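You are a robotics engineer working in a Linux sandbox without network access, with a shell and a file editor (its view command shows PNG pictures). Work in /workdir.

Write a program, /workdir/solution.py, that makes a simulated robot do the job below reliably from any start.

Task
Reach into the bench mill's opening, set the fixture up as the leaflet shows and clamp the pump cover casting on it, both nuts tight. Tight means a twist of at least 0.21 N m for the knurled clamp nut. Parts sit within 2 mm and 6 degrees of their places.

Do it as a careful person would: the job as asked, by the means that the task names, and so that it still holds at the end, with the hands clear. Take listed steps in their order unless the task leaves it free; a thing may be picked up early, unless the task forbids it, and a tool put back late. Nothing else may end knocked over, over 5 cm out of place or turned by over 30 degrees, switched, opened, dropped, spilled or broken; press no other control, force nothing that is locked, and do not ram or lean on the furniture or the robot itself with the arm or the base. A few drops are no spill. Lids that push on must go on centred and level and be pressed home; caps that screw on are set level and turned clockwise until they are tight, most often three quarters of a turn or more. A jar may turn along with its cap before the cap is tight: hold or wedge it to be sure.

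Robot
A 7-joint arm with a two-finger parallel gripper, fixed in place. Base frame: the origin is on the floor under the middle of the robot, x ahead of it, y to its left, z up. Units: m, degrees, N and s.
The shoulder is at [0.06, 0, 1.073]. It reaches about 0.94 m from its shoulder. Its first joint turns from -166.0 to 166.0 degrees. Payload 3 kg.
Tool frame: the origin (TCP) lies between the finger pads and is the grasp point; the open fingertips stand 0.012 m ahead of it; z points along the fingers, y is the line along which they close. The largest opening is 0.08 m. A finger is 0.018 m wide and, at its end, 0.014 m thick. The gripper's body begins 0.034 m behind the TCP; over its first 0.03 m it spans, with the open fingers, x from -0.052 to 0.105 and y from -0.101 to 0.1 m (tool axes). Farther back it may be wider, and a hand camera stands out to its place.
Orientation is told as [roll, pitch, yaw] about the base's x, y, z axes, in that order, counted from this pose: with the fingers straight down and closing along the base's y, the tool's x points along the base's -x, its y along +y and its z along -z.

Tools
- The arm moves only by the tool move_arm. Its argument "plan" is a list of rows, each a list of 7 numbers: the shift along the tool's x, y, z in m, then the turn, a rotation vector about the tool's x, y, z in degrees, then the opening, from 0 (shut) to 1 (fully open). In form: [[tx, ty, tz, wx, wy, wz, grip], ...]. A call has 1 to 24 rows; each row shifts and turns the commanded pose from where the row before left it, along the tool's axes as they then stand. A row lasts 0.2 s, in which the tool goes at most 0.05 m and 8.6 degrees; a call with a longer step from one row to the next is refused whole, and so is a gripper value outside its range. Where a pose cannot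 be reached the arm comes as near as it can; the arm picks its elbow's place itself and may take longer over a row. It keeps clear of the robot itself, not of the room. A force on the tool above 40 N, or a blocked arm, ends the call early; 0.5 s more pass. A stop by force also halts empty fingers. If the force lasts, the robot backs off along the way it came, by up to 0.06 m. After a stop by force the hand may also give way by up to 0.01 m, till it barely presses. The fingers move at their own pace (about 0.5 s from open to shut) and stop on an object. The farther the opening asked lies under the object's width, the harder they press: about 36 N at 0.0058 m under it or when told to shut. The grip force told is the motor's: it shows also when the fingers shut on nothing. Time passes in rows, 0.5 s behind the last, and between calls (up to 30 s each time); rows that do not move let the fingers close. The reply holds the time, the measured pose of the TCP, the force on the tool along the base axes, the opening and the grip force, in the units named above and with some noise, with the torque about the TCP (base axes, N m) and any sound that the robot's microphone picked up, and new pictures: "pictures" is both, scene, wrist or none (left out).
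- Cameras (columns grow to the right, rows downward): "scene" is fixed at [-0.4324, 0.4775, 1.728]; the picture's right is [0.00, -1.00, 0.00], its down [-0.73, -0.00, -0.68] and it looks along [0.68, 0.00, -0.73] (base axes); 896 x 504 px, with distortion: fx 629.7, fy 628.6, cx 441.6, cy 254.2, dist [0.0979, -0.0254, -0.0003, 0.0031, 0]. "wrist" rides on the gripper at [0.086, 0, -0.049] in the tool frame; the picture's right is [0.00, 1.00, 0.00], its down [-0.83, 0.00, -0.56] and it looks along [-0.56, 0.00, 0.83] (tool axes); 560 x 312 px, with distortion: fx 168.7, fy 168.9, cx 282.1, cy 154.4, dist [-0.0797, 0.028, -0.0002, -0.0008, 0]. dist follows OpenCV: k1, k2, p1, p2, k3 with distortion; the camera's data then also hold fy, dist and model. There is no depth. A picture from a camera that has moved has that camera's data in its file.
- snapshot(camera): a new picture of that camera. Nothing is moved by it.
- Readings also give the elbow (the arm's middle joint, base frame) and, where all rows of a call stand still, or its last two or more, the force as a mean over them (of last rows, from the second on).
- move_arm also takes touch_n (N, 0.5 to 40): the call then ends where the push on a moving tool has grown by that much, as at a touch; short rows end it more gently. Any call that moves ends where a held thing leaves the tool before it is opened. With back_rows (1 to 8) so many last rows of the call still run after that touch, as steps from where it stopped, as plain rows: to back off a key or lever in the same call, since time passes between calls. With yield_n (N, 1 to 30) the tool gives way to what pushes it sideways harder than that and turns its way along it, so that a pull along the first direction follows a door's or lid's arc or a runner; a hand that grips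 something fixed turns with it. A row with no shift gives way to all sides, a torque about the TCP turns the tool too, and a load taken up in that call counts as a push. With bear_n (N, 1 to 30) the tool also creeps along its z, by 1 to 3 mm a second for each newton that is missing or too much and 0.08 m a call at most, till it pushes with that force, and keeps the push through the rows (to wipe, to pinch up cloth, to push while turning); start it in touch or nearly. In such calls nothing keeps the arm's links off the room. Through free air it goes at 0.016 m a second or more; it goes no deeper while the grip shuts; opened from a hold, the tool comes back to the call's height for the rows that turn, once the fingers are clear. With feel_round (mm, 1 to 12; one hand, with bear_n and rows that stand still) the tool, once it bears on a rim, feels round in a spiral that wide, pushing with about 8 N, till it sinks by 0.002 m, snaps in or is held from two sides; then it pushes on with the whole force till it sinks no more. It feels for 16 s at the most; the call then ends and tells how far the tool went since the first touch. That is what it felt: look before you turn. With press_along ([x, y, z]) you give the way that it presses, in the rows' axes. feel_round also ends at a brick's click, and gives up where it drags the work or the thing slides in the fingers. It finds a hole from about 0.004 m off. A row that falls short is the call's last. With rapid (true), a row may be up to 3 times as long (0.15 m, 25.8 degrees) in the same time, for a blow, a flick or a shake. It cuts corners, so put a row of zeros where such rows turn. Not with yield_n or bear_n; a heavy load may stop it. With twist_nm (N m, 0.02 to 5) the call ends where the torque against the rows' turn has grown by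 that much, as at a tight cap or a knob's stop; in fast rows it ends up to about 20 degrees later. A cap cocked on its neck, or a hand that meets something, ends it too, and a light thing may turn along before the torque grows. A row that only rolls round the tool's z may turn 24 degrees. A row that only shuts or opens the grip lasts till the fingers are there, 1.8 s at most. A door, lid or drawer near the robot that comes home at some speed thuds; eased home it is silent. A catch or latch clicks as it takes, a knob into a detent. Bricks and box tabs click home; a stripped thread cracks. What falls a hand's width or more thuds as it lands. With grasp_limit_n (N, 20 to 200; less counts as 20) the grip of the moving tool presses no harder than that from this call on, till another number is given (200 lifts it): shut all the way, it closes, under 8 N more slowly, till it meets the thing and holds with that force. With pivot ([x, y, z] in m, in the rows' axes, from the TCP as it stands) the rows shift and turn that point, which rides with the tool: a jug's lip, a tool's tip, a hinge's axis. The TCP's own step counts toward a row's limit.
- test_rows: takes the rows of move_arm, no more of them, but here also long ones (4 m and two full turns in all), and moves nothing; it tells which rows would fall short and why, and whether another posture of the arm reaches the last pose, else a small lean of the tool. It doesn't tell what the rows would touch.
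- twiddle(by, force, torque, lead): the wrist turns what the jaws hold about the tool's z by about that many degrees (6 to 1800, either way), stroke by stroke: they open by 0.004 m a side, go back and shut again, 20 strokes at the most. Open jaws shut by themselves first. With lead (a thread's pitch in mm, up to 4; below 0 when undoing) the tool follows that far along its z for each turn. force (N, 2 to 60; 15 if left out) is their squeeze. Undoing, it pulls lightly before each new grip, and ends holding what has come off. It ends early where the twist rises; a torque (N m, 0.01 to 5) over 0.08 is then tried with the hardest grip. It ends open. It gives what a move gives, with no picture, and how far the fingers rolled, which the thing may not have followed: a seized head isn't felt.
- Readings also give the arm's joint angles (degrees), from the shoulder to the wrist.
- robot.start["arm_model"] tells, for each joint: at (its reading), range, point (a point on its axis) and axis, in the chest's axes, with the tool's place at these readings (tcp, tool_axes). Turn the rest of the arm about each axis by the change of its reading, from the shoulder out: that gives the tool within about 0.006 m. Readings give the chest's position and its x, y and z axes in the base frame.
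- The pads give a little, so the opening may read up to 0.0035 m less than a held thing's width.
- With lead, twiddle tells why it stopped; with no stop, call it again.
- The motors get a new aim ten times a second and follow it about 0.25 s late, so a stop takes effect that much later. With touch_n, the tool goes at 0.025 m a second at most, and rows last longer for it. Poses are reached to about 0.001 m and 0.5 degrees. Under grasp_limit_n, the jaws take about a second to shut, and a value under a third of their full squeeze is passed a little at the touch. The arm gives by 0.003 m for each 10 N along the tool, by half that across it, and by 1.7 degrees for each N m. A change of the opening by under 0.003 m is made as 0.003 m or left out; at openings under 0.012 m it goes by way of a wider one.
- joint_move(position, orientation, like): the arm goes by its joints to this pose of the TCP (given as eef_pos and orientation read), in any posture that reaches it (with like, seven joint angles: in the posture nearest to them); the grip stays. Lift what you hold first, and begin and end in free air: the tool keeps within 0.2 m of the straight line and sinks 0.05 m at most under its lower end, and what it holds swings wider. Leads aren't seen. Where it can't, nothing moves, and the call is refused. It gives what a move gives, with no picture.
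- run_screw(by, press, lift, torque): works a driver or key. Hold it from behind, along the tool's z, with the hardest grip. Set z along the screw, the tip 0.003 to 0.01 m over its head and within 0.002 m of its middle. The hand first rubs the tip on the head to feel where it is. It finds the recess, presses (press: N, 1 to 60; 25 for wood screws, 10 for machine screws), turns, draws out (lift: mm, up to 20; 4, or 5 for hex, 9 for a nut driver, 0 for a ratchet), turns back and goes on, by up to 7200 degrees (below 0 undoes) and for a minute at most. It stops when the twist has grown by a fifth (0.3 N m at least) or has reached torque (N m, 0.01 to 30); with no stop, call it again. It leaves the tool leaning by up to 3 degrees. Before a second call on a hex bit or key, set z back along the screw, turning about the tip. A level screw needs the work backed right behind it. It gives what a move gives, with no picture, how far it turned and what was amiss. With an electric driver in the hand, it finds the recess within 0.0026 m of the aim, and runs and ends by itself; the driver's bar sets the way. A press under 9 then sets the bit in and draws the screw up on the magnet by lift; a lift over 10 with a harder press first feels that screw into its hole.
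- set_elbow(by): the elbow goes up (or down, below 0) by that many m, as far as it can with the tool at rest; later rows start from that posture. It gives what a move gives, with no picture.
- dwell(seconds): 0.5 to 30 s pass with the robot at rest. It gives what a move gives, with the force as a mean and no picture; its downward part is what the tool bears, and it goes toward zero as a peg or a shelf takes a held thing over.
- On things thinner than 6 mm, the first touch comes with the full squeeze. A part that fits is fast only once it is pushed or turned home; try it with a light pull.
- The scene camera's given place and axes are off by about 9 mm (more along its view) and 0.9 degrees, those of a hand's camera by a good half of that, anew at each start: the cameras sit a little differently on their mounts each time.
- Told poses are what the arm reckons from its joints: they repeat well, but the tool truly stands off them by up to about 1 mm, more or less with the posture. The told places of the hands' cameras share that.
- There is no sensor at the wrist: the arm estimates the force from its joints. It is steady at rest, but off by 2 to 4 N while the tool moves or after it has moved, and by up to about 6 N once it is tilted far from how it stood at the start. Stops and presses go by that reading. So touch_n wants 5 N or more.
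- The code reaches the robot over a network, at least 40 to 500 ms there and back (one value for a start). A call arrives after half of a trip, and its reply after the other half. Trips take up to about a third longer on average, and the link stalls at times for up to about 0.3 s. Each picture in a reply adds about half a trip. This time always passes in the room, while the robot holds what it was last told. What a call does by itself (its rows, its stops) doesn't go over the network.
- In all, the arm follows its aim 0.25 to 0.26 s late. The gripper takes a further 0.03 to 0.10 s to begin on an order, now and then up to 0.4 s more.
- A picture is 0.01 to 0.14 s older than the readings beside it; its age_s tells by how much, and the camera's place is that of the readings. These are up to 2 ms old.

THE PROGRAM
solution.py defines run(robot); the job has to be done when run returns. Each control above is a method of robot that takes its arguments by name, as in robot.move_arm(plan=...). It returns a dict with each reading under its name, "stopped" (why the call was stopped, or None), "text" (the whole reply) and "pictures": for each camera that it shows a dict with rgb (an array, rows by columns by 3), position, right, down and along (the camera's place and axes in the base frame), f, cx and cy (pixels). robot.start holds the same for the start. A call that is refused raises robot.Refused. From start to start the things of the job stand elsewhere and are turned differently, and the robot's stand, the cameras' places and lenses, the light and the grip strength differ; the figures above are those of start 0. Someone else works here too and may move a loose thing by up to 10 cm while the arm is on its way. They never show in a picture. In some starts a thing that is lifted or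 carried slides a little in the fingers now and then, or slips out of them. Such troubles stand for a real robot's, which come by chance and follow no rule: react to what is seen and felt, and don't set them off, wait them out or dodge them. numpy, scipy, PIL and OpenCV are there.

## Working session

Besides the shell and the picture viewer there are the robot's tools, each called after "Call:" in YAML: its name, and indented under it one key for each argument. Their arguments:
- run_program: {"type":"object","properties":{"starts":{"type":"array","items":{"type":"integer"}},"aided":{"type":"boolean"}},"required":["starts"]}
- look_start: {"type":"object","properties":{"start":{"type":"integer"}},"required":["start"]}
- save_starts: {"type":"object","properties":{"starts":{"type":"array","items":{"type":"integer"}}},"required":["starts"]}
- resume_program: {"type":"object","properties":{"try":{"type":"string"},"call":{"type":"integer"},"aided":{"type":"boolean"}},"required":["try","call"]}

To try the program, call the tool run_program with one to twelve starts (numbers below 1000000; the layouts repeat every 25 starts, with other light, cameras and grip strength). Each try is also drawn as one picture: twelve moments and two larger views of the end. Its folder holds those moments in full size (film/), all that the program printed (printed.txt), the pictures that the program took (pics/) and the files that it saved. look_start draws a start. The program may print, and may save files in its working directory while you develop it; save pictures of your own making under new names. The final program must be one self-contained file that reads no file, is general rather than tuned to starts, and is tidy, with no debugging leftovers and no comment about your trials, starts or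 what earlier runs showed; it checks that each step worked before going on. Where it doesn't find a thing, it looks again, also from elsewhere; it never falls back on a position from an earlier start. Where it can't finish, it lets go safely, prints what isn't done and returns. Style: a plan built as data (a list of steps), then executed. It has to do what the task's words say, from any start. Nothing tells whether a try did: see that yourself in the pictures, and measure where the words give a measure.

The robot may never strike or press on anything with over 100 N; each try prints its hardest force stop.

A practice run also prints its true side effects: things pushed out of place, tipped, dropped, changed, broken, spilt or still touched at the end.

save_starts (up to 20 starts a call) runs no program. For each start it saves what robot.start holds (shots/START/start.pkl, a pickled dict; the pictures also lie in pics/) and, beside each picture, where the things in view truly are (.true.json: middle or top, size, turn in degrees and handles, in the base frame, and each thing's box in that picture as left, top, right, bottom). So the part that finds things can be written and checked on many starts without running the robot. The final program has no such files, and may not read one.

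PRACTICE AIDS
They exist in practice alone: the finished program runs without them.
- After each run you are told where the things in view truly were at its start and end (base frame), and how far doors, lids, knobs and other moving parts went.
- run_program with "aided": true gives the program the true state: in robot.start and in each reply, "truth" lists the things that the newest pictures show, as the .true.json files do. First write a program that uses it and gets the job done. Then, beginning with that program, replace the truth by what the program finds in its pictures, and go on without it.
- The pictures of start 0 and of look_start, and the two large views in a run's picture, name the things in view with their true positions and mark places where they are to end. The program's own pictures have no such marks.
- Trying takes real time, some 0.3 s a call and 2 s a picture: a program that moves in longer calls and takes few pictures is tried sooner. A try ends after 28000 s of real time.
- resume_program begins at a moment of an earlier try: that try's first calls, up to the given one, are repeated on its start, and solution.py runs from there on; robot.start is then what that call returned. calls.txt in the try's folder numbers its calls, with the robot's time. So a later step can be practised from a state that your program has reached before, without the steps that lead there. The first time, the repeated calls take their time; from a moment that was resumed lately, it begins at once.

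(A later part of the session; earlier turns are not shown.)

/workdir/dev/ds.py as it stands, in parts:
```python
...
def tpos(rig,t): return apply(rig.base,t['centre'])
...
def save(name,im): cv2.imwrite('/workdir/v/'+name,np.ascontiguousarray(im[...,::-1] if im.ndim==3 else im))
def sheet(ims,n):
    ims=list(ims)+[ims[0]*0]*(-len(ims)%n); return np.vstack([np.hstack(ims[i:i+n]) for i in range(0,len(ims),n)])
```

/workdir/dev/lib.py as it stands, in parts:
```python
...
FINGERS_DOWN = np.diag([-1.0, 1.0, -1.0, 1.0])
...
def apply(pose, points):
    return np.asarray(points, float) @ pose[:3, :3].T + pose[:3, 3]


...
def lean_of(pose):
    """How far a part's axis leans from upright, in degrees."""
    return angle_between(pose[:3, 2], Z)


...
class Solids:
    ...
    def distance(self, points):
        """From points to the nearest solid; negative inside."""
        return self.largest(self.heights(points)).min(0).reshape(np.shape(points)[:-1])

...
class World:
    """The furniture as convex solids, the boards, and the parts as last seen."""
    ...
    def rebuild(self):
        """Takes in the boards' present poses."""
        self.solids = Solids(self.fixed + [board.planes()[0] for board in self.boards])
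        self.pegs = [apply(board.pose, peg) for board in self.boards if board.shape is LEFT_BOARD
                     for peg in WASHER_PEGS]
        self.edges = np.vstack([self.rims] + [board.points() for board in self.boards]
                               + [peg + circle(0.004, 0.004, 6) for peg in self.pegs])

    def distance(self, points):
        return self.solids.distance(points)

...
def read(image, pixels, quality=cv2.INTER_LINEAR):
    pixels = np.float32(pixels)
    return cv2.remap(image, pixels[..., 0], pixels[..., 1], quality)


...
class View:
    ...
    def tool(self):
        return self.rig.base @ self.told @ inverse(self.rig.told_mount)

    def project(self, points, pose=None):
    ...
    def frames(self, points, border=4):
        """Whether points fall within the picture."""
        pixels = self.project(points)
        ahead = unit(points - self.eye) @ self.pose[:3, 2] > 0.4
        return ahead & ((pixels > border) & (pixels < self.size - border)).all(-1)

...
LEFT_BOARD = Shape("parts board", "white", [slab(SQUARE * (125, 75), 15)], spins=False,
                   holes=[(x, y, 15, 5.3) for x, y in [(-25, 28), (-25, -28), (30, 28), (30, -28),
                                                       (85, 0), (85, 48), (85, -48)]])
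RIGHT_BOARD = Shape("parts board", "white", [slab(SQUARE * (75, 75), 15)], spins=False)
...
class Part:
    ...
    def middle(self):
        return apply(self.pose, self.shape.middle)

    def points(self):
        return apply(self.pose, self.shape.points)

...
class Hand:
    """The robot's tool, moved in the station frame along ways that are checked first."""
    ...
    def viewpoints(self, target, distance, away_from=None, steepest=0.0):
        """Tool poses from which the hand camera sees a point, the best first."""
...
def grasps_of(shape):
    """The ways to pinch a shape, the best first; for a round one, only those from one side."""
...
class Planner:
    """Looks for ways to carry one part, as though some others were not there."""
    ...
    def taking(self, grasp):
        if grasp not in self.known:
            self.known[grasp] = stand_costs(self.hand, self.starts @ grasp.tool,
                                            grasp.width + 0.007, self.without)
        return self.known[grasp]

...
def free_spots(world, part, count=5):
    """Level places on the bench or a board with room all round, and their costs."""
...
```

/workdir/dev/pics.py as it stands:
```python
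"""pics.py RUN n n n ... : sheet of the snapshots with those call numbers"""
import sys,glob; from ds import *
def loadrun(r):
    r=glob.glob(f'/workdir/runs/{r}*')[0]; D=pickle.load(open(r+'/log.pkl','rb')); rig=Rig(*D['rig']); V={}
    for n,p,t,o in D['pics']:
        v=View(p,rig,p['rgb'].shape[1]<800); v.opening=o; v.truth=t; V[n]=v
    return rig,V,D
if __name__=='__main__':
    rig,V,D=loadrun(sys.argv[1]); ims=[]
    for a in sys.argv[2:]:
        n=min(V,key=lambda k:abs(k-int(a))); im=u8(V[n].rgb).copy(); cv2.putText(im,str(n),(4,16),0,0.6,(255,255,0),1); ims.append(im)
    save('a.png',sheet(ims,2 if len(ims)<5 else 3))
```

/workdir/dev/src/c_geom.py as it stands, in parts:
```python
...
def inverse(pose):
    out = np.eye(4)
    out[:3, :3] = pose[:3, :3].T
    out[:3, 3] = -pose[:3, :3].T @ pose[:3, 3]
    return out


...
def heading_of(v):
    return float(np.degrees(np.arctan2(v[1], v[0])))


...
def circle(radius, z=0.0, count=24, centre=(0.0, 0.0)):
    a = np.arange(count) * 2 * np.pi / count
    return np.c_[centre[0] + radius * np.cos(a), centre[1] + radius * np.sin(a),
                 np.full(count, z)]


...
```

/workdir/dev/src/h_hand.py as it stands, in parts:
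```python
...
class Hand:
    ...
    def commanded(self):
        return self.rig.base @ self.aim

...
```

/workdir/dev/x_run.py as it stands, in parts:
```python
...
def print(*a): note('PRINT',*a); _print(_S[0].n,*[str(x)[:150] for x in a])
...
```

Call:
run_program:
  starts: [100,103,106,107,108,111]
  aided: true

```text
start 100: the program ran to its end; ended at 707 s after 346 calls; force stops 0; side effects: none; picture: runs/014_start100/film.png
truly, at the start (base frame, m): brass rest pad middle [0.107, 0.66, 0.742], turned -10.0 degrees; brass rest pad middle [0.05, 0.618, 0.742], turned 167.0 degrees; brass rest pad middle [0.224, 0.355, 0.742], turned -21.0 degrees; locating pin middle [0.158, 0.402, 0.75], turned 79.0 degrees; heel post middle [0.159, 0.695, 0.75], turned -97.0 degrees; strap clamp middle [0.552, 0.058, 0.751], turned 130.0 degrees; thick washer middle [0.122, 0.532, 0.755], turned 45.0 degrees; locating pin middle [0.27, 0.352, 0.75], turned 142.0 degrees; heel post middle [0.247, 0.317, 0.75], turned -55.0 degrees; strap clamp middle [0.605, 0.143, 0.751], turned 159.0 degrees; thick washer middle [0.165, 0.49, 0.755], turned 45.0 degrees; pump cover casting middle [0.753, 0.194, 0.745], turned -135.0 degrees; knurled clamp nut middle [0.609, -0.053, 0.739], turned 100.0 degrees; knurled clamp nut middle [0.474, 0.121, 0.739], turned 160.0 degrees
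truly, at the end (base frame, m): brass rest pad middle [0.453, 0.368, 0.837], turned -10.0 degrees; brass rest pad middle [0.521, 0.364, 0.837], turned -117.0 degrees; brass rest pad middle [0.449, 0.436, 0.837], turned 46.0 degrees; locating pin middle [0.434, 0.401, 0.845], turned 82.0 degrees; heel post middle [0.088, 0.697, 0.75], turned -119.0 degrees; strap clamp middle [0.552, 0.058, 0.751], turned 130.0 degrees; thick washer middle [0.122, 0.532, 0.755], turned 45.0 degrees; locating pin middle [0.485, 0.349, 0.845], turned 148.0 degrees; heel post middle [0.414, 0.471, 0.855], turned -54.0 degrees; strap clamp middle [0.605, 0.143, 0.751], turned 159.0 degrees; thick washer middle [0.165, 0.49, 0.755], turned 45.0 degrees; pump cover casting middle [0.808, 0.227, 0.745], turned -133.0 degrees; knurled clamp nut middle [0.609, -0.053, 0.739], turned 100.0 degrees; knurled clamp nut middle [0.474, 0.121, 0.739], turned 160.0 degrees; parts board middle [0.62, 0.075, 0.737], turned -47.0 degrees; parts board middle [0.204, 0.571, 0.743], turned -45.0 degrees
232 left heel post: the heel post does not sit in its place
248 left heel post: no free way for the arm
266 left heel post: no free way for the arm
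284 left heel post: no free way for the arm
302 left heel post: no free way for the arm
320 left heel post: no free way for the arm
338 left heel post: no free way for the arm
338 Stopped: no free way for the arm. Not done: left heel post, right heel post, casting, left strap clamp, right strap clamp, left washer, right washer,

start 103: the program ran to its end; ended at 772 s after 489 calls; force stops 0; side effects: none; picture: runs/014_start103/film.png
truly, at the start (base frame, m): brass rest pad middle [0.247, 0.234, 0.742], turned 53.0 degrees; brass rest pad middle [0.294, 0.236, 0.742], turned -119.0 degrees; brass rest pad middle [0.256, 0.32, 0.747], turned 92.0 degrees; locating pin middle [0.393, 0.521, 0.737], turned -49.0 degrees; heel post middle [0.19, 0.529, 0.75], turned 159.0 degrees; strap clamp middle [0.539, -0.075, 0.736], turned -61.0 degrees; thick washer middle [0.176, 0.397, 0.755], turned 41.0 degrees; locating pin middle [0.139, 0.481, 0.75], turned -28.0 degrees; heel post middle [0.377, 0.196, 0.75], turned -157.0 degrees; strap clamp middle [0.683, 0.014, 0.751], turned 133.0 degrees; thick washer middle [0.215, 0.352, 0.755], turned 41.0 degrees; pump cover casting middle [0.832, 0.098, 0.745], turned -20.0 degrees; knurled clamp nut middle [0.477, 0.021, 0.739], turned -164.0 degrees; knurled clamp nut middle [0.663, -0.197, 0.739], turned -22.0 degrees
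truly, at the end (base frame, m): brass rest pad middle [0.592, 0.223, 0.837], turned 97.0 degrees; brass rest pad middle [0.52, 0.295, 0.837], turned -45.0 degrees; brass rest pad middle [0.524, 0.227, 0.837], turned -4.0 degrees; locating pin middle [0.393, 0.521, 0.737], turned -49.0 degrees; heel post middle [0.19, 0.529, 0.75], turned 159.0 degrees; strap clamp middle [0.539, -0.075, 0.736], turned -61.0 degrees; thick washer middle [0.176, 0.397, 0.755], turned 41.0 degrees; locating pin middle [0.505, 0.259, 0.845], turned -31.0 degrees; heel post middle [0.377, 0.196, 0.75], turned -157.0 degrees; strap clamp middle [0.683, 0.014, 0.751], turned 133.0 degrees; thick washer middle [0.215, 0.352, 0.755], turned 41.0 degrees; pump cover casting middle [0.832, 0.098, 0.745], turned -20.0 degrees; knurled clamp nut middle [0.477, 0.021, 0.739], turned -164.0 degrees; knurled clamp nut middle [0.663, -0.197, 0.739], turned -22.0 degrees; parts board middle [0.668, -0.071, 0.737], turned -44.0 degrees; parts board middle [0.259, 0.431, 0.743], turned -49.0 degrees
272 stock: missing ['locating pin']
385 right locating pin: no loose locating pin has been found
476 right locating pin: no place to look from
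478 right locating pin: no place to look from
480 right locating pin: no place to look from
482 right locating pin: no place to look from
484 right locating pin: no place to look from
486 right locating pin: no place to look from
486 Stopped: no place to look from. Not done: right locating pin, left heel post, right heel post, casting, left strap clamp, right strap clamp, left wash

start 106: the program ran to its end; ended at 1465 s after 790 calls; force stops 0; side effects: none; picture: runs/014_start106/film.png
truly, at the start (base frame, m): brass rest pad middle [0.247, 0.369, 0.742], turned 55.0 degrees; brass rest pad middle [0.214, 0.602, 0.747], turned -50.0 degrees; brass rest pad middle [0.261, 0.294, 0.742], turned -160.0 degrees; locating pin middle [0.085, 0.593, 0.75], turned 155.0 degrees; heel post middle [0.095, 0.658, 0.75], turned -107.0 degrees; strap clamp middle [0.748, 0.047, 0.751], turned 172.0 degrees; thick washer middle [0.177, 0.49, 0.755], turned 46.0 degrees; locating pin middle [0.234, 0.719, 0.75], turned -98.0 degrees; heel post middle [0.144, 0.689, 0.75], turned 155.0 degrees; strap clamp middle [0.645, 0.112, 0.751], turned -71.0 degrees; thick washer middle [0.22, 0.448, 0.755], turned 46.0 degrees; pump cover casting middle [0.799, 0.202, 0.745], turned 22.0 degrees; knurled clamp nut middle [0.49, 0.104, 0.739], turned -56.0 degrees; knurled clamp nut middle [0.637, -0.084, 0.739], turned -64.0 degrees
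truly, at the end (base frame, m): brass rest pad middle [0.485, 0.401, 0.837], turned -74.0 degrees; brass rest pad middle [0.489, 0.333, 0.837], turned -78.0 degrees; brass rest pad middle [0.556, 0.329, 0.837], turned -90.0 degrees; locating pin middle [0.521, 0.314, 0.845], turned 174.0 degrees; heel post middle [0.438, 0.447, 0.845], turned -16.0 degrees; strap clamp middle [0.748, 0.047, 0.751], turned 172.0 degrees; thick washer middle [0.177, 0.49, 0.755], turned 46.0 degrees; locating pin middle [0.47, 0.364, 0.845], turned -103.0 degrees; heel post middle [0.134, 0.732, 0.739], turned -167.0 degrees; strap clamp middle [0.645, 0.112, 0.751], turned -71.0 degrees; thick washer middle [0.22, 0.448, 0.755], turned 46.0 degrees; pump cover casting middle [0.799, 0.202, 0.745], turned 22.0 degrees; knurled clamp nut middle [0.49, 0.104, 0.739], turned -56.0 degrees; knurled clamp nut middle [0.637, -0.084, 0.739], turned -64.0 degrees; parts board middle [0.257, 0.53, 0.743], turned -44.0 degrees; parts board middle [0.666, 0.044, 0.737], turned -48.0 degrees
198 right locating pin: the locating pin would not go home
234 right locating pin: the locating pin does not sit in its place
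246 right locating pin: the fingers did not close on the locating pin as they should
313 right heel post: the part left the fingers
363 right heel post: no way was found to take the heel post
469 right heel post: no way was found to take the heel post
579 right heel post: no way was found to take the heel post
629 right heel post: no way was found to take the heel post
668 right heel post: no way was found to take the heel post
786 right heel post: no way was found to take the heel post
786 Stopped: no way was found to take the heel post. Not done: right heel post, casting, left strap clamp, right strap clamp, left washer, right washer, l

start 107: the program ran to its end; ended at 1324 s after 837 calls; force stops 0; side effects: none; picture: runs/014_start107/film.png
truly, at the start (base frame, m): brass rest pad middle [0.738, 0.422, 0.742], turned -116.0 degrees; brass rest pad middle [0.538, 0.439, 0.742], turned -165.0 degrees; brass rest pad middle [0.711, 0.209, 0.738], turned 3.0 degrees; locating pin middle [0.511, 0.106, 0.75], turned 70.0 degrees; heel post middle [0.495, 0.149, 0.75], turned 145.0 degrees; strap clamp middle [0.649, -0.274, 0.751], turned 140.0 degrees; thick washer middle [0.563, 0.34, 0.755], turned 0.0 degrees; locating pin middle [0.661, 0.226, 0.75], turned 44.0 degrees; heel post middle [0.504, 0.246, 0.75], turned -174.0 degrees; strap clamp middle [0.535, 0.026, 0.736], turned 59.0 degrees; thick washer middle [0.563, 0.28, 0.755], turned 0.0 degrees; pump cover casting middle [0.767, -0.34, 0.745], turned -91.0 degrees; knurled clamp nut middle [0.553, -0.227, 0.739], turned 2.0 degrees; knurled clamp nut middle [0.852, -0.332, 0.739], turned -171.0 degrees; parts board middle [0.593, -0.325, 0.737], turned -90.0 degrees
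truly, at the end (base frame, m): brass rest pad middle [0.726, -0.061, 0.837], turned -16.0 degrees; brass rest pad middle [0.726, 0.041, 0.837], turned -90.0 degrees; brass rest pad middle [0.711, 0.209, 0.738], turned 3.0 degrees; locating pin middle [0.511, 0.106, 0.75], turned 70.0 degrees; heel post middle [0.495, 0.149, 0.75], turned 145.0 degrees; strap clamp middle [0.649, -0.274, 0.751], turned 140.0 degrees; thick washer middle [0.563, 0.34, 0.755], turned 0.0 degrees; locating pin middle [0.661, 0.226, 0.75], turned 44.0 degrees; heel post middle [0.504, 0.246, 0.75], turned -174.0 degrees; strap clamp middle [0.535, 0.026, 0.736], turned 59.0 degrees; thick washer middle [0.563, 0.28, 0.755], turned 0.0 degrees; pump cover casting middle [0.767, -0.34, 0.745], turned -91.0 degrees; knurled clamp nut middle [0.553, -0.227, 0.739], turned 2.0 degrees; knurled clamp nut middle [0.852, -0.332, 0.739], turned -171.0 degrees; parts board middle [0.593, -0.325, 0.737], turned -90.0 degrees; parts board middle [0.648, 0.31, 0.743], turned -90.0 degrees
140 front rest pad: no way was found to take the brass rest pad
289 front rest pad: no way was found to take the brass rest pad
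353 front rest pad: the brass rest pad does not lie as it did
359 front rest pad: no way was found to take the brass rest pad
537 front rest pad: no way was found to take the brass rest pad
626 front rest pad: no way was found to take the brass rest pad
833 front rest pad: no way was found to take the brass rest pad
833 Stopped: no way was found to take the brass rest pad. Not done: front rest pad, left locating pin, right locating pin, left heel post, right heel post

start 108: the program ran to its end; ended at 1163 s after 764 calls; force stops 0; side effects: none; picture: runs/014_start108/film.png
truly, at the start (base frame, m): brass rest pad middle [0.069, 0.83, 0.742], turned 75.0 degrees; brass rest pad middle [-0.002, 0.563, 0.742], turned -98.0 degrees; brass rest pad middle [0.055, 0.711, 0.742], turned 47.0 degrees; locating pin middle [0.209, 0.383, 0.75], turned -121.0 degrees; heel post middle [0.172, 0.397, 0.75], turned -118.0 degrees; strap clamp middle [0.656, 0.381, 0.736], turned 63.0 degrees; thick washer middle [0.052, 0.603, 0.755], turned 45.0 degrees; locating pin middle [0.148, 0.79, 0.75], turned 55.0 degrees; heel post middle [0.054, 0.762, 0.75], turned -125.0 degrees; strap clamp middle [0.669, 0.126, 0.744], turned -57.0 degrees; thick washer middle [0.094, 0.561, 0.755], turned 45.0 degrees; pump cover casting middle [0.715, 0.281, 0.745], turned 141.0 degrees; knurled clamp nut middle [0.623, 0.087, 0.739], turned 112.0 degrees; knurled clamp nut middle [0.446, 0.098, 0.739], turned 81.0 degrees
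truly, at the end (base frame, m): brass rest pad middle [0.379, 0.507, 0.837], turned 86.0 degrees; brass rest pad middle [0.392, 0.449, 0.843], turned -46.0 degrees; brass rest pad middle [0.45, 0.435, 0.837], turned 54.0 degrees; locating pin middle [0.209, 0.383, 0.75], turned -121.0 degrees; heel post middle [0.172, 0.397, 0.75], turned -118.0 degrees; strap clamp middle [0.656, 0.381, 0.736], turned 63.0 degrees; thick washer middle [0.052, 0.603, 0.755], turned 45.0 degrees; locating pin middle [0.148, 0.79, 0.75], turned 55.0 degrees; heel post middle [0.054, 0.762, 0.75], turned -125.0 degrees; strap clamp middle [0.669, 0.126, 0.744], turned -57.0 degrees; thick washer middle [0.094, 0.561, 0.755], turned 45.0 degrees; pump cover casting middle [0.715, 0.281, 0.745], turned 141.0 degrees; knurled clamp nut middle [0.623, 0.087, 0.739], turned 112.0 degrees; knurled clamp nut middle [0.446, 0.098, 0.739], turned 81.0 degrees; parts board middle [0.558, 0.16, 0.737], turned -33.0 degrees; parts board middle [0.133, 0.642, 0.743], turned -45.0 degrees
142 front rest pad: the brass rest pad does not sit in its place
148 front rest pad: the brass rest pad is no longer where it was
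258 front rest pad: no way was found to take the brass rest pad
364 front rest pad: no way was found to take the brass rest pad
507 front rest pad: no way was found to take the brass rest pad
650 front rest pad: no way was found to take the brass rest pad
761 front rest pad: no way was found to take the brass rest pad
761 Stopped: no way was found to take the brass rest pad. Not done: front rest pad, left locating pin, right locating pin, left heel post, right heel post

start 111: the program ran to its end; ended at 1282 s after 531 calls; force stops 0; side effects: none; picture: runs/014_start111/film.png
truly, at the start (base frame, m): brass rest pad middle [0.093, 0.589, 0.742], turned 172.0 degrees; brass rest pad middle [0.328, 0.389, 0.742], turned 80.0 degrees; brass rest pad middle [0.097, 0.643, 0.742], turned -172.0 degrees; locating pin middle [0.238, 0.721, 0.75], turned 24.0 degrees; heel post middle [0.28, 0.368, 0.75], turned -91.0 degrees; strap clamp middle [0.703, -0.025, 0.751], turned 42.0 degrees; thick washer middle [0.189, 0.539, 0.755], turned 45.0 degrees; locating pin middle [0.22, 0.764, 0.75], turned -164.0 degrees; heel post middle [0.163, 0.499, 0.755], turned -35.0 degrees; strap clamp middle [0.665, 0.101, 0.751], turned -128.0 degrees; thick washer middle [0.231, 0.496, 0.755], turned 45.0 degrees; pump cover casting middle [0.79, 0.192, 0.745], turned -156.0 degrees; knurled clamp nut middle [0.499, 0.167, 0.739], turned -15.0 degrees; knurled clamp nut middle [0.559, 0.067, 0.739], turned -52.0 degrees
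truly, at the end (base frame, m): locating pin middle [0.505, 0.401, 0.845], turned 22.0 degrees; heel post middle [0.474, 0.482, 0.845], turned -19.0 degrees; strap clamp middle [0.494, 0.462, 0.863], turned 135.0 degrees; strap clamp middle [0.617, 0.338, 0.863], turned -45.0 degrees; thick washer middle [0.496, 0.461, 0.871], turned 80.0 degrees; pump cover casting middle [0.549, 0.394, 0.864], turned -45.0 degrees; knurled clamp nut middle [0.495, 0.461, 0.883], turned -57.0 degrees; knurled clamp nut middle [0.617, 0.339, 0.883], turned -174.0 degrees; parts board middle [0.686, 0.051, 0.737], turned -45.0 degrees; parts board middle [0.269, 0.578, 0.743], turned -45.0 degrees
189 front rest pad: the brass rest pad does not lie as it did
207 front rest pad: no free way for the arm
528 The fixture is set up and the casting is clamped.
```

```bash
cd /workdir/dev; cat > lg <<'EOF'
#!/bin/bash
# lg RUN from to : compact call log
f=$(ls -d /workdir/runs/$1*|head -1)/calls.log
awk -v a=$2 -v b=$3 '/^[0-9]/{n=$1} n>=a&&n<=b' $f | sed -E "s/STOP stopped in row/STOP/; s/move_arm //; s/joint_move \{\}/J/; s/; the commanded.*//; s/'//g; s/: the force on the tool changed by as much as was asked/ touch/; s/ t=[0-9]+//; s/ M=\[[^]]*\]//; s/press_along: 3/pa/; s/press_along: \[[^]]*\]/pa/; s/, /,/g" | grep -v "mean force" | grep -v " snap$" | cut -c1-${4:-170}
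EOF
chmod +x lg; ./lg 014_start100 212 250; grep -h "# hold" ../runs/014_start111/calls.log | cut -c1-120; grep -h "# seat" ../runs/014_start111/calls.log | cut -c1-120
```

```text
212 {plan: 1,touch_n: 8} p=[-228.0,109.8,787.6] o=[0.1,0.1,86.3] F=[-0.4,0.3,1.1] gap=36.1 
213 {plan: 9,touch_n: 7} p=[-227.4,110.3,762.2] o=[0.1,0.1,86.3] F=[-1.0,-0.7,1.9] gap=36.1 
214 {plan: 1} p=[-227.4,110.3,762.3] o=[0.1,0.1,86.3] F=[-1.1,-0.6,1.5] gap=16.9 
215 {plan: 4} p=[-228.0,110.3,792.5] o=[0.1,0.1,86.3] F=[-0.6,-0.6,-0.5] gap=16.9 
216 J p=[-228.3,110.7,1079.9] o=[0.1,0.1,86.3] F=[0.3,-0.8,-0.4] gap=16.9 
217 J p=[0.3,115.6,879.4] o=[0.2,0.3,89.8] F=[-0.3,-0.4,1.2] gap=16.9 
   # hold heel post 0.15 0.37 [-14.09,-0.0,6.58] -3.72
219 {plan: 1,touch_n: 8} p=[0.4,104.3,886.9] o=[0.3,3.7,89.8] F=[-0.4,0.0,-0.3] gap=16.9 
220 {plan: 12,touch_n: 6} p=[0.8,104.0,867.8] o=[0.3,3.7,89.8] F=[-0.4,0.0,1.3] gap=16.9 STOP 12 touch
221 {plan: 2,bear_n: 10,feel_round: 3,pa} p=[-0.3,100.8,867.4] o=[-0.2,3.4,88.7] F=[2.3,-0.3,6.8] gap=16.9 
222 {plan: 1} p=[-0.7,100.7,867.3] o=[-0.1,3.6,88.6] F=[-0.1,0.7,0.0] gap=29.9 
223 {plan: 5} p=[-2.1,101.2,908.2] o=[0.1,3.8,90.0] F=[-0.7,-1.7,-0.7] gap=29.9 
   # seat heel post 0.19 1.05 26.5
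225 J p=[-38.3,187.3,896.4] o=[0.2,34.2,120.1] F=[-0.0,-2.3,1.8] gap=29.9 
226 J p=[-38.0,187.4,876.7] o=[0.1,34.1,120.0] F=[0.1,-0.8,0.2] gap=29.9 
   # seat heel post 0.3 2.02 3.27
228 J p=[-38.6,187.3,896.7] o=[0.1,34.0,120.0] F=[-1.9,-0.9,-0.3] gap=29.9 
229 J p=[-100.5,157.3,938.1] o=[-0.1,-0.2,-0.1] F=[-1.2,-1.2,1.1] gap=29.9 
230 J p=[0.3,127.7,920.2] o=[0.2,-0.1,100.0] F=[0.0,0.6,0.7] gap=29.9 
231 J p=[0.6,127.7,900.1] o=[0.2,-0.1,99.9] F=[-1.1,-1.8,1.0] gap=29.9 
   # seat heel post 0.18 2.86 0.83
   # PRINT left heel post: the heel post does not sit in its place
233 {plan: 1} p=[0.5,127.7,899.8] o=[0.2,-0.1,99.9] F=[-1.4,-2.5,0.8] gap=29.9 
234 {plan: 7,touch_n: 15} p=[-0.6,127.9,929.1] o=[0.2,-0.1,99.9] F=[-0.4,-0.6,0.3] gap=29.9 
235 J p=[-0.5,128.0,948.5] o=[0.2,-0.1,99.9] F=[-0.9,-0.8,0.3] gap=29.9 
236 J p=[-99.8,285.0,919.4] o=[-0.2,-0.1,0.2] F=[-0.4,0.1,0.2] gap=29.9 
237 J p=[-46.1,442.8,828.6] o=[0.0,17.2,180.0] F=[-0.3,-1.0,1.3] gap=29.9 
238 J p=[-46.5,442.9,809.1] o=[0.0,17.2,180.0] F=[0.8,1.1,0.3] gap=29.9 
240 J p=[-17.9,430.0,812.4] o=[0.3,-15.0,100.0] F=[-0.6,-0.4,0.8] gap=29.9 
   # plan heel post [-21.85,439.49,750.5] 0.0 0.69 3.06
242 {plan: 1} p=[-17.7,429.6,812.4] o=[0.2,-15.0,100.1] F=[0.1,-0.3,0.9] gap=35.9 
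243 J p=[-21.9,439.5,807.2] o=[-0.0,-0.3,12.8] F=[0.8,0.1,0.3] gap=35.9 
245 {plan: 1,touch_n: 8} p=[-21.6,439.6,787.7] o=[-0.2,0.2,7.7] F=[-0.9,-1.1,1.9] gap=35.9 
246 {plan: 9,touch_n: 7} p=[-21.7,439.7,762.0] o=[-0.2,0.2,7.7] F=[0.1,-0.0,1.2] gap=35.9 
247 {plan: 1} p=[-21.7,439.7,762.2] o=[-0.2,0.2,7.3] F=[-0.0,-1.3,2.4] gap=16.9 
248 {plan: 4} p=[-21.6,439.8,792.6] o=[-0.2,0.2,7.2] F=[-0.1,-2.7,0.8] gap=16.9 
   # PRINT left heel post: no free way for the arm
249 {plan: 6,touch_n: 15} p=[-21.2,439.8,812.3] o=[-0.2,0.2,7.2] F=[0.1,-0.5,1.0] gap=16.9 
250 J p=[-70.4,489.6,782.0] o=[-0.2,0.3,0.4] F=[-1.6,-2.5,1.0] gap=16.9 
   # hold brass rest pad 0.46 0.63 [-3.83, -0.0, 2.26] -2.49
   # hold brass rest pad 0.43 0.68 [-4.9, -0.0, 2.56] -2.16
   # hold brass rest pad 0.59 0.76 [-3.83, -0.0, 2.48] -1.12
   # hold brass rest pad 0.37 0.56 [-4.1, 0.0, 2.09] -3.94
   # hold locating pin 0.45 0.59 [0.17, -0.0, -2.43] -8.08
   # hold locating pin 0.38 0.46 [-1.33, -0.0, 2.79] 3.89
   # hold heel post 0.43 0.44 [-1.97, -0.0, 1.83] 2.19
   # hold heel post 0.51 0.56 [-2.49, 0.0, 2.33] 1.51
   # hold pump cover casting 0.24 0.4 [1.27, -0.0, -0.14] -1.51
   # hold strap clamp 0.56 0.58 [-0.35, -0.0, 0.24] -0.23
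   # hold strap clamp 0.37 0.51 [1.13, -0.0, 9.37] 11.01
   # hold thick washer 0.41 0.56 [-3.64, -0.0, 3.31] 0.58
   # hold thick washer 0.42 0.7 [-6.62, -0.0, 3.62] -4.14
   # hold knurled clamp nut 0.49 0.68 [-0.93, 0.0, 0.13] 0.75
   # hold knurled clamp nut 0.6 0.71 [-0.84, -0.0, 1.02] 0.26
   # seat brass rest pad 0.68 0.33 3.47
   # seat brass rest pad 0.66 0.26 1.5
   # seat brass rest pad 0.49 0.54 0.85
   # seat locating pin 0.46 0.66 5.34
   # seat locating pin 0.39 1.01 3.3
   # seat heel post 0.51 0.56 0.86
   # seat heel post 0.58 0.34 15.18
   # seat pump cover casting 0.46 0.86 0.39
   # seat strap clamp 0.53 1.56 0.06
   # seat strap clamp 0.51 0.61 0.2
   # seat thick washer 0.64 0.44 5.27
   # seat thick washer 0.61 1.45 2.07
   # seat knurled clamp nut 0.58 1.33 5.98
   # seat knurled clamp nut 0.58 0.74 3.13
   # seat knurled clamp nut 0.59 0.51 4.32
   # seat knurled clamp nut 0.64 0.88 0.25
```

```bash
cd /workdir/dev; grep -h "# stock" ../runs/014_start103/calls.log | cut -c1-420; ./lg 014_start103 455 480 150| grep -v "^... J" | head -20;  echo; ./lg 014_start106 180 200; ./lg 014_start106 303 316;  grep -h "# plan\|# tidy" ../runs/014_start106/calls.log | tail -8; echo; grep -h "# plan\|# tidy" ../runs/014_start107/calls.log | head -12;  grep -h "# stock" ../runs/014_start107/calls.log | head -1| cut -c1-420; echo; ./lg 014_start108 122 143
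```

```text
   # stock casting[82, -309]/0/0.50 clamp[-248, -224]/0/0.50 clamp[-84, -263]/0/0.45 nut[-225, -112]/0/0.56 nut[-248, -397]/0/0.58 post[-66, 450]/0/0.56 post[-170, 82]/4/0.54 pad[-236, 201]/0/0.50 pad[-169, 256]/6/0.52 pad[-200, 169]/0/0.55 washer[-173, 308]/0/0.54 washer[-170, 368]/0/0.52 pin[-136, 452]/0/0.36
   # stock casting[82, -309]/0/0.49 clamp[-249, -224]/0/0.57 clamp[-83, -263]/0/0.45 nut[-224, -112]/0/0.66 nut[-248, -397]/0/0.50 post[-66, 450]/0/0.67 post[-170, 82]/0/0.54 washer[-170, 367]/0/0.51 washer[-174, 308]/0/0.54 pin[33, 394]/90/0.36
   # stock casting[82,-309]/0/0.49 clamp[-249,-224]/0/0.57 clamp[-83,-263]/0/0.45 nut[-224,-112]/0/0.66 nut[-248,-397]/0/0.50 post[-66,450]/0/0.67 pos
   # PRINT right locating pin: no place to look from
477 {plan: 1} p=[47.0,401.7,816.7] o=[-0.1,0.0,20.0] F=[-1.2,-1.1,-1.0] gap=21.1 
478 {plan: 7,touch_n: 15} p=[47.9,401.2,847.1] o=[-0.1,0.0,20.0] F=[-1.1,-1.6,-0.6] gap=21.1 
   # PRINT right locating pin: no place to look from
479 {plan: 1} p=[47.7,401.2,847.1] o=[-0.1,0.0,20.0] F=[-1.1,-1.5,-0.5] gap=21.1 
480 {plan: 7,touch_n: 15} p=[47.7,401.1,876.9] o=[-0.1,0.0,20.0] F=[-0.9,-1.8,-1.5] gap=21.1 
   # PRINT right locating pin: no place to look from

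180 {plan: 1,touch_n: 8} p=[-146.4,469.0,791.7] o=[-0.1,-0.2,-4.6] F=[-0.8,-1.5,0.6] gap=26.9 
181 {plan: 9,touch_n: 7} p=[-146.1,469.1,766.3] o=[0.0,-0.2,-4.6] F=[-0.1,-2.8,0.3] gap=26.9 
182 {plan: 1} p=[-146.1,469.1,766.3] o=[0.0,-0.2,-4.6] F=[-0.2,-2.8,0.2] gap=8.6 
183 {plan: 4} p=[-146.7,468.7,796.9] o=[0.0,-0.2,-4.6] F=[-0.6,-2.2,-1.8] gap=8.6 
184 J p=[-146.8,469.2,930.3] o=[-0.1,-0.2,-4.7] F=[-0.2,-1.5,-2.2] gap=8.6 
185 J p=[-100.2,215.7,959.7] o=[-0.2,0.1,-0.1] F=[-0.9,-0.6,-1.9] gap=8.6 
186 J p=[-35.3,-37.3,929.4] o=[0.1,-0.2,0.1] F=[-0.7,-0.4,-1.3] gap=8.6 
187 J p=[-35.4,-36.5,883.9] o=[0.1,-0.3,0.1] F=[-0.3,-2.1,-0.6] gap=8.6 
   # hold locating pin 0.33 0.5 [-5.66,0.0,3.93] -2.83
189 {plan: 1,touch_n: 8} p=[-39.5,-35.9,888.2] o=[-0.3,2.7,0.1] F=[-1.0,-2.7,-1.3] gap=8.6 
190 {plan: 12,touch_n: 6} p=[-39.3,-35.6,871.2] o=[-0.3,2.7,0.1] F=[-2.4,-3.1,1.9] gap=8.6 STOP 11 touch
191 {plan: 2,bear_n: 10,feel_round: 3,pa} p=[-39.5,-33.0,870.5] o=[-0.1,2.5,-0.7] F=[-3.1,-2.8,7.9] gap=8.9 
192 {plan: 5} p=[-39.8,-31.5,883.3] o=[0.0,2.6,-0.1] F=[-0.5,-1.1,-2.3] gap=8.9 
193 J p=[-39.6,-36.4,887.6] o=[0.1,2.6,-0.2] F=[-0.4,0.8,-1.3] gap=8.9 
   # hold locating pin 0.3 0.41 [-0.9,0.0,3.59] 10.49
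195 {plan: 1,touch_n: 8} p=[-39.7,-36.1,887.4] o=[0.0,2.6,-0.1] F=[-0.4,0.8,-1.2] gap=8.9 
196 {plan: 12,touch_n: 6} p=[-39.2,-36.4,870.6] o=[0.0,2.6,-0.1] F=[-0.2,0.5,1.9] gap=8.9 STOP 11 touch
197 {plan: 2,bear_n: 10,feel_round: 6,pa} p=[-44.4,-36.8,870.3] o=[-0.2,2.3,-0.1] F=[-0.3,-4.4,7.2] gap=9.0 
198 {plan: 5} p=[-45.7,-35.2,883.4] o=[0.2,2.6,-0.1] F=[-0.6,-2.0,-1.8] gap=9.0 
   # PRINT right locating pin: the locating pin would not go home
199 {plan: 6,touch_n: 15} p=[-45.6,-35.7,902.6] o=[0.2,2.6,-0.1] F=[-1.1,-1.4,-3.3] gap=9.0 
200 J p=[-45.4,-35.9,930.2] o=[0.2,2.6,-0.1] F=[-0.6,-2.5,-4.1] gap=9.0 
303 J p=[-64.7,504.8,808.7] o=[-0.2,17.1,-180.0] F=[0.1,-1.1,-1.4] gap=29.8 
305 J p=[-25.3,498.7,813.7] o=[0.0,0.1,59.8] F=[-0.4,-1.1,-2.3] gap=29.8 
   # plan heel post [-37.51,495.32,750.5] 0.0 0.64 0.77
307 {plan: 1} p=[-25.3,498.8,813.8] o=[0.0,0.1,59.9] F=[-0.4,-1.1,-2.5] gap=35.8 
308 J p=[-37.5,494.8,807.6] o=[-0.1,-0.1,-7.5] F=[0.4,-1.1,-1.7] gap=35.8 
310 {plan: 2,touch_n: 8} p=[-37.3,495.3,788.1] o=[-0.1,-0.1,-16.9] F=[-0.1,-2.0,-1.1] gap=35.8 
311 {plan: 9,touch_n: 7} p=[-37.8,495.3,762.4] o=[-0.1,0.0,-16.8] F=[-0.6,-1.8,-1.1] gap=35.8 
312 {plan: 1} p=[-37.9,495.3,762.5] o=[-0.1,0.0,-16.8] F=[-0.7,-2.1,-1.2] gap=16.8 
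313 {plan: 4} p=[-37.5,495.5,792.6] o=[-0.1,-0.1,-16.8] F=[-0.6,-1.1,-3.1] gap=0.0 STOP 4: the held thing left the tool
   # PRINT right heel post: the part left the fingers
314 {plan: 1} p=[-37.5,495.5,792.5] o=[-0.1,0.0,-16.8] F=[-0.6,-1.2,-3.1] gap=8.0 
315 {plan: 6,touch_n: 15} p=[-37.4,495.6,822.7] o=[-0.1,-0.1,-16.8] F=[-0.4,-0.5,-2.9] gap=8.0 
316 J p=[-38.1,495.6,842.2] o=[-0.1,-0.1,-16.8] F=[-0.8,-1.1,-2.0] gap=8.0 
   # plan heel post [-13.85, 532.64, 739.0] 90.0 0.61 None
   # tidy None
   # plan heel post [-13.57, 532.95, 739.0] 90.0 0.59 None
   # tidy None
   # plan heel post [-13.62, 532.66, 739.0] 90.0 0.6 None
   # tidy None
   # plan heel post [-13.75, 532.89, 739.0] 90.0 0.61 None
   # tidy None

   # plan brass rest pad [-188.89, 449.06, 742.0] 0.0 0.62 0.92
   # plan brass rest pad [10.24, 432.93, 742.0] 0.0 0.69 1.57
   # plan brass rest pad [-15.91, 218.77, 738.0] 90.0 0.37 None
   # tidy None
   # plan brass rest pad [-15.77, 218.12, 735.93] 82.86 0.54 None
   # tidy None
   # plan brass rest pad [-16.15, 215.24, 742.0] 0.0 0.39 4.57
   # plan brass rest pad [-15.19, 209.05, 738.0] 90.0 0.45 None
   # tidy None
   # plan brass rest pad [-15.8, 218.71, 738.0] 90.0 0.37 None
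   # tidy None
   # plan brass rest pad [-16.23, 218.9, 738.0] 90.0 0.39 None
   # stock casting[44, -330]/0/0.57 clamp[-76, -264]/0/0.50 clamp[-191, 35]/0/0.59 nut[127, -322]/0/0.63 nut[-172, -217]/0/0.57 post[-232, 159]/0/0.58 post[-222, 255]/0/0.62 pad[11, 433]/0/0.62 pad[-189, 449]/0/0.63 pad[-16, 219]/90/0.42 washer[-164, 350]/0/0.67 washer[-164, 290]/0/0.63 pin[-66, 236]/0/0.54 pin[-63, -251]/90/0.35

123 {plan: 1,touch_n: 8} p=[-227.3,360.2,778.8] o=[0.0,0.2,4.7] F=[1.1,-0.0,1.7] gap=33.8 
124 {plan: 9,touch_n: 7} p=[-226.8,360.6,754.4] o=[0.0,0.2,4.7] F=[0.4,-0.4,1.5] gap=33.8 
125 {plan: 1} p=[-226.8,360.6,754.2] o=[0.0,0.2,4.7] F=[0.4,-0.4,1.6] gap=14.9 
126 {plan: 4} p=[-227.4,359.9,783.5] o=[0.0,0.2,4.7] F=[-0.4,-1.1,-0.9] gap=14.9 
127 J p=[-227.6,359.9,803.2] o=[0.0,0.2,4.7] F=[0.3,-1.4,-0.4] gap=14.9 
128 J p=[-136.0,179.6,876.9] o=[0.1,0.0,-0.1] F=[0.4,-0.5,0.0] gap=14.9 
129 J p=[-44.1,-0.6,891.2] o=[0.0,0.1,0.0] F=[0.9,0.5,2.1] gap=14.9 
130 J p=[-43.7,-0.4,870.9] o=[0.0,0.2,0.0] F=[-0.6,0.4,1.3] gap=14.9 
   # hold brass rest pad 0.22 0.37 [-25.74,0.0,15.05] -37.86
132 {plan: 5,touch_n: 8} p=[-40.1,0.1,894.2] o=[-0.2,37.8,0.0] F=[-1.3,0.0,2.0] gap=14.9 
133 {plan: 12,touch_n: 6} p=[-40.0,-0.1,870.1] o=[-0.2,37.8,0.1] F=[-1.2,0.2,1.7] gap=14.9 
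134 {plan: 1} p=[-40.0,-0.2,870.0] o=[-0.2,37.8,0.1] F=[-1.3,0.3,2.1] gap=20.9 
135 {plan: 5} p=[-40.4,-0.1,915.0] o=[-0.2,37.8,0.1] F=[-2.5,0.1,-0.8] gap=20.9 
   # seat brass rest pad 0.45 2.57 0.79
137 J p=[-110.6,-0.2,935.1] o=[-0.1,37.8,0.1] F=[-1.7,0.4,2.7] gap=20.9 
138 J p=[-110.5,-1.4,908.7] o=[-0.1,-15.2,60.1] F=[0.1,1.7,0.6] gap=20.9 
139 J p=[-41.0,-1.2,888.7] o=[0.2,-15.0,60.0] F=[0.6,0.1,2.7] gap=20.9 
   # seat brass rest pad 0.2 2.82 3.95
141 J p=[-52.7,11.6,886.0] o=[0.1,0.0,140.1] F=[1.6,-1.1,0.8] gap=20.9 
   # seat brass rest pad 0.24 2.43 2.91
   # PRINT front rest pad: the brass rest pad does not sit in its place
143 {plan: 1} p=[-52.8,12.1,886.0] o=[0.1,0.0,140.0] F=[1.7,-0.7,0.6] gap=20.9 
```

```bash
cd /workdir/dev; cat > off.py <<'EOF'
from pics import *
import lib,time
lib.note=lambda *a: print('   note',*[np.round(np.float64(x),2).tolist() if isinstance(x,(float,np.floating,np.ndarray)) else x for x in a])
class R: Refused=Exception
def offline(run,n=None):
    rig,V,D=loadrun(run); r=R(); r.start=D['start']; W=World(); h=Hand(r,W); h.rig=rig
    st=D if n is None else D['states'][max(k for k in D['states'] if k<=n)]
    for name,pose,fitted,level in st['parts']: W.parts.append(Part(SH[name],pose,1,level,fitted))
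    for left,pose in st['boards']: W.boards.append(Part(LEFT_BOARD if left else RIGHT_BOARD,pose))
    W.rebuild(); return h,W,V,D
def nearest(W,x,y): return min(W.parts,key=lambda p:np.hypot(p.middle[0]-x/1e3,p.middle[1]-y/1e3))
def desc(c):
    if not c: return None
    f=lambda P:(mm(P[:3,3]),Rotation.from_matrix((P@FINGERS_DOWN)[:3,:3]).as_euler('xyz',degrees=True).round().tolist())
    return f"cost {c.cost:.1f} (grasp {c.grasp.cost:.1f}) take {f(c.start@c.grasp.tool)} leave {f(c.end@c.grasp.tool)} lean {lean_of(c.end):.0f}"
def mm(v): return (np.asarray(v)*1e3).round().astype(int).tolist()
EOF
cat > /tmp/t.py <<'EOF'
import sys; sys.path.insert(0,'/workdir/dev')
from off import *
for run,xy in (('014_start106',(-14,533)),('014_start107',(-16,219)),('014_start108',(-45,0)),('014_start103',(33,394))):
    h,W,V,D=offline(run); p=nearest(W,*xy); print(run,p.shape.name,mm(p.middle),p.pose[:3,2].round(2),'shoulder',mm(apply(h.rig.base,[0.06,0,1.073])))
    P=Planner(h,p); t=time.time(); ok={}
    for g in grasps_of(p.shape):
        c=P.taking(g)
        if np.isfinite(c.min()):
            pitch=round(np.degrees(np.arctan2(-g.tool[0,2],-g.tool[2,2]))); ok.setdefault(pitch,[]).append(c.min()+g.cost)
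    print(' takes',round(time.time()-t,1),{k:(len(v),round(float(min(v)),1)) for k,v in sorted(ok.items())})
    print(' spots',[(mm(s),round(float(c),1)) for s,c in free_spots(W,p)])
    if run[-3:]=='103': print([len(h.viewpoints(p.middle,d)) for d in (0.13,0.17,0.22)], W.distance(p.middle))
EOF
python /tmp/t.py; ./lg 014_start103 468 477
```

```text
014_start106 heel post [-14, 533, 739] [ 0.48  0.88 -0.  ] shoulder [-584, 67, 1073]
 takes 12.0 {-125: (13, 11.4), -120: (13, 10.8), -115: (15, 10.3), -110: (15, 9.8), -105: (15, 9.2), -100: (14, 8.8), -95: (15, 8.3), -90: (28, 7.9), -85: (14, 7.5), -80: (15, 7.1), -75: (12, 6.9), -70: (2, 9.1), 70: (2, 9.1), 75: (12, 7.7), 80: (15, 8.1), 85: (14, 8.6), 90: (28, 9.2), 95: (15, 9.8), 100: (8, 10.5), 130: (8, 13.5), 135: (12, 12.9), 140: (4, 14.1)}
 spots [([-40, 490, 730], 0.2), ([20, 490, 730], 0.2), ([-100, 490, 730], 0.2), ([-160, 490, 730], 0.3), ([-70, 445, 730], 0.3)]
014_start107 brass rest pad [-16, 219, 738] [ 0.07 -1.    0.  ] shoulder [-666, 9, 1073]
 takes 0.8 {115: (2, 12.1), 120: (2, 13.1), 125: (1, 23.5)}
 spots [([-70, 490, 730], 0.4), ([50, 490, 730], 0.5), ([-10, 490, 730], 0.5), ([-130, 490, 730], 0.5), ([-100, 445, 730], 0.5)]
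014_start108 brass rest pad [-31, 0, 843] [ 1.   -0.02  0.  ] shoulder [-584, -82, 1073]
 takes 4.8 {-130: (8, 14.1), -125: (8, 12.7), -120: (9, 11.2), -115: (9, 10.6), -110: (11, 10.0), -105: (10, 9.4), -100: (9, 9.0), -95: (7, 8.6), -90: (4, 8.8), -85: (3, 9.5), -80: (1, 13.8), 80: (1, 13.8), 85: (3, 9.5), 90: (4, 8.8), 95: (7, 8.6), 100: (9, 9.0), 105: (10, 9.4), 110: (11, 10.0), 115: (9, 10.6), 120: (9, 11.2), 125: (8, 12.7), 130: (8, 14.1)}
 spots [([-115, -290, 745], 0.5), ([-190, 490, 730], 0.7), ([-160, -335, 745], 0.7), ([-25, -290, 730], 0.7), ([-70, -320, 745], 0.8)]
014_start103 locating pin [33, 394, 737] [-1.    0.04  0.  ] shoulder [-533, 170, 1073]
 takes 1.3 {}
 spots [([50, 475, 730], 0.3), ([-190, 490, 730], 0.5), ([5, 445, 730], 0.5), ([-145, 460, 730], 0.6), ([-25, 490, 730], 0.9)]
[0, 0, 0] -0.0049093366
468 J p=[-211.2,438.3,831.1] o=[-0.4,16.9,100.1] F=[-0.1,-1.1,-0.9] gap=21.1 
469 J p=[-211.0,437.7,810.9] o=[0.0,17.0,100.2] F=[-0.0,-1.3,-1.4] gap=21.1 
471 J p=[-193.0,412.9,816.4] o=[-0.1,-0.2,-20.1] F=[-0.7,-0.8,-0.4] gap=21.1 
473 J p=[38.5,368.3,811.1] o=[0.2,17.0,-100.0] F=[-2.1,-0.8,0.2] gap=21.1 
475 J p=[47.1,401.7,816.7] o=[-0.2,-0.0,20.1] F=[-1.1,-1.1,-1.0] gap=21.1 
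   # stock casting[82,-309]/0/0.49 clamp[-249,-224]/0/0.57 clamp[-83,-263]/0/0.45 nut[-224,-112]/0/0.66 nut[-248,-397]/0/0.50 post[-66,450]/0/0.67 post[-170,82]/0/0.54 wa
   # PRINT right locating pin: no place to look from
477 {plan: 1} p=[47.0,401.7,816.7] o=[-0.1,0.0,20.0] F=[-1.2,-1.1,-1.0] gap=21.1 
```

```bash
cd /workdir/dev; cat > t_hold.py <<'EOF'
from off import *
import re,glob
def holds(run):
    rig,V,D=loadrun(run); L=open(glob.glob(f'/workdir/runs/{run}*')[0]+'/calls.log').read().split('\n')
    for i,l in enumerate(L):
        if '# hold' in l:
            n=int([x for x in L[:i] if x.endswith('snap')][-1].split()[0]); name=[k for k in SH if k in l][0]; v=V[n]
            ts=[t for t in v.truth if t['name']==name]
            if ts: t=min(ts,key=lambda t:np.linalg.norm(tpos(rig,t)-v.tool[:3,3])); yield n,v,SH[name],t,apply(inverse(v.tool),tpos(rig,t)),l
if __name__=='__main__':
  for run in sorted(glob.glob(f'/workdir/runs/{sys.argv[1]}*')):
    print(run[-3:],' | '.join(f"{n} {s.name.split()[-1]} {(c*1e3).round(1).tolist()} {t['tilt']}" for n,v,s,t,c,l in holds(run.split('/')[-1])).replace(', ',','))
EOF
python t_hold.py 014; cat > /tmp/t.py <<'EOF'
import sys; sys.path.insert(0,'/workdir/dev')
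from off import *
h,W,V,D=offline('014_start103')
for n,st in D['states'].items(): print(n,[(mm(p[:2,3]),round(heading_of(p[:,0]),1)) for l,p in st['boards']])
v=V[475+1]; print([(mm(tpos(h.rig,t)),t['yaw'],t['tilt']) for t in v.truth if 'pin' in t['name'] or 'board' in t['name']],heading_of(h.rig.base[:,0]))
ims=[]
for n in (474,476):
    v=V[n]; im=u8(v.rgb).copy()
    for b in W.boards[:1]:
        for p in v.project(b.points()[v.frames(b.points())]): cv2.circle(im,tuple(map(int,p)),1,(255,0,0),-1)
    ims.append(im)
save('a.png',sheet(ims,2))
EOF
python /tmp/t.py
```

```text
100 94 pad [-0.1,2.0,15.2] 0 | 117 pad [-0.9,1.1,11.6] 0 | 142 pad [1.5,0.7,12.8] 0 | 168 pin [1.7,0.4,16.5] 1 | 194 pin [1.5,1.1,15.8] 0 | 218 post [-0.6,1.8,12.5] 0 | 251 post [1.0,0.5,11.9] 0 | 269 post [1.5,-0.3,11.9] 0 | 287 post [1.7,0.3,11.9] 0 | 305 post [2.0,-0.1,12.1] 1 | 323 post [1.4,-0.3,12.6] 0 | 341 post [2.0,0.2,12.5] 0
103 294 pad [-1.2,0.4,13.1] 0 | 300 pad [-1.4,-0.6,12.5] 1 | 325 pad [-3.6,0.2,12.0] 0 | 331 pad [-2.8,-0.1,12.0] 3 | 356 pad [-0.7,1.0,13.1] 4 | 380 pin [-0.5,0.4,15.4] 1
106 78 pad [-0.6,0.8,16.1] 0 | 84 pad [-1.0,1.1,16.4] 2 | 109 pad [1.0,0.7,11.6] 0 | 115 pad [1.0,1.0,12.2] 2 | 140 pad [1.5,0.2,11.5] 3 | 164 pin [0.9,-0.3,16.1] 0 | 188 pin [0.5,0.4,15.8] 0 | 194 pin [1.2,0.6,14.7] 8 | 203 pin [1.2,0.6,14.4] 7 | 223 pin [0.6,0.9,16.6] 0 | 263 pin [-0.1,0.4,16.1] 0 | 287 post [-0.1,0.8,11.5] 0 | 293 post [0.5,1.2,11.5] 0
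107 95 pad [-0.5,0.9,12.4] 0 | 101 pad [-0.6,0.3,12.5] 3 | 126 pad [0.8,0.7,11.9] 0
108 84 pad [4.4,1.0,13.3] 0 | 108 pad [2.0,0.2,11.2] 0 | 131 pad [1.4,1.0,11.7] 1
111 147 pad [1.9,-0.4,11.7] 0 | 171 pad [0.9,-0.8,11.9] 1 | 212 pad [-3.7,-1.2,16.1] 1 | 232 pad [-0.1,-1.7,12.5] 0 | 257 pin [-0.2,-1.2,16.1] 1 | 281 pin [0.5,-1.3,17.0] 0 | 307 post [1.8,-0.6,12.3] 0 | 329 post [1.8,-0.6,12.1] 1 | 359 casting [-0.1,0.7,10.3] 0 | 383 clamp [1.4,-0.8,8.9] 0 | 407 clamp [-13.7,-0.4,18.1] 2 | 431 washer [2.5,-0.6,10.2] 3 | 454 washer [1.3,-0.6,9.2] 5 | 479 nut [-0.7,-1.2,10.4] 0 | 504 nut [1.9,-1.3,8.5] 0
272 [([-87, 332], -3.6), ([-156, -312], 0.6)]
306 [([-87, 332], -3.6), ([-156, -312], 0.6)]
337 [([-87, 332], -3.6), ([-156, -312], 0.6)]
361 [([-87, 332], -3.6), ([-156, -312], 0.6)]
385 [([-87, 332], -3.6), ([-156, -312], 0.6)]
476 [([-87, 332], -3.6), ([-156, -312], 0.5)]
[([71, 301, 737], -49.0, 90), ([-36, 37, 845], -31.0, 0), ([-87, 333, 743], -49.0, 0)] -45.17602866156115
```

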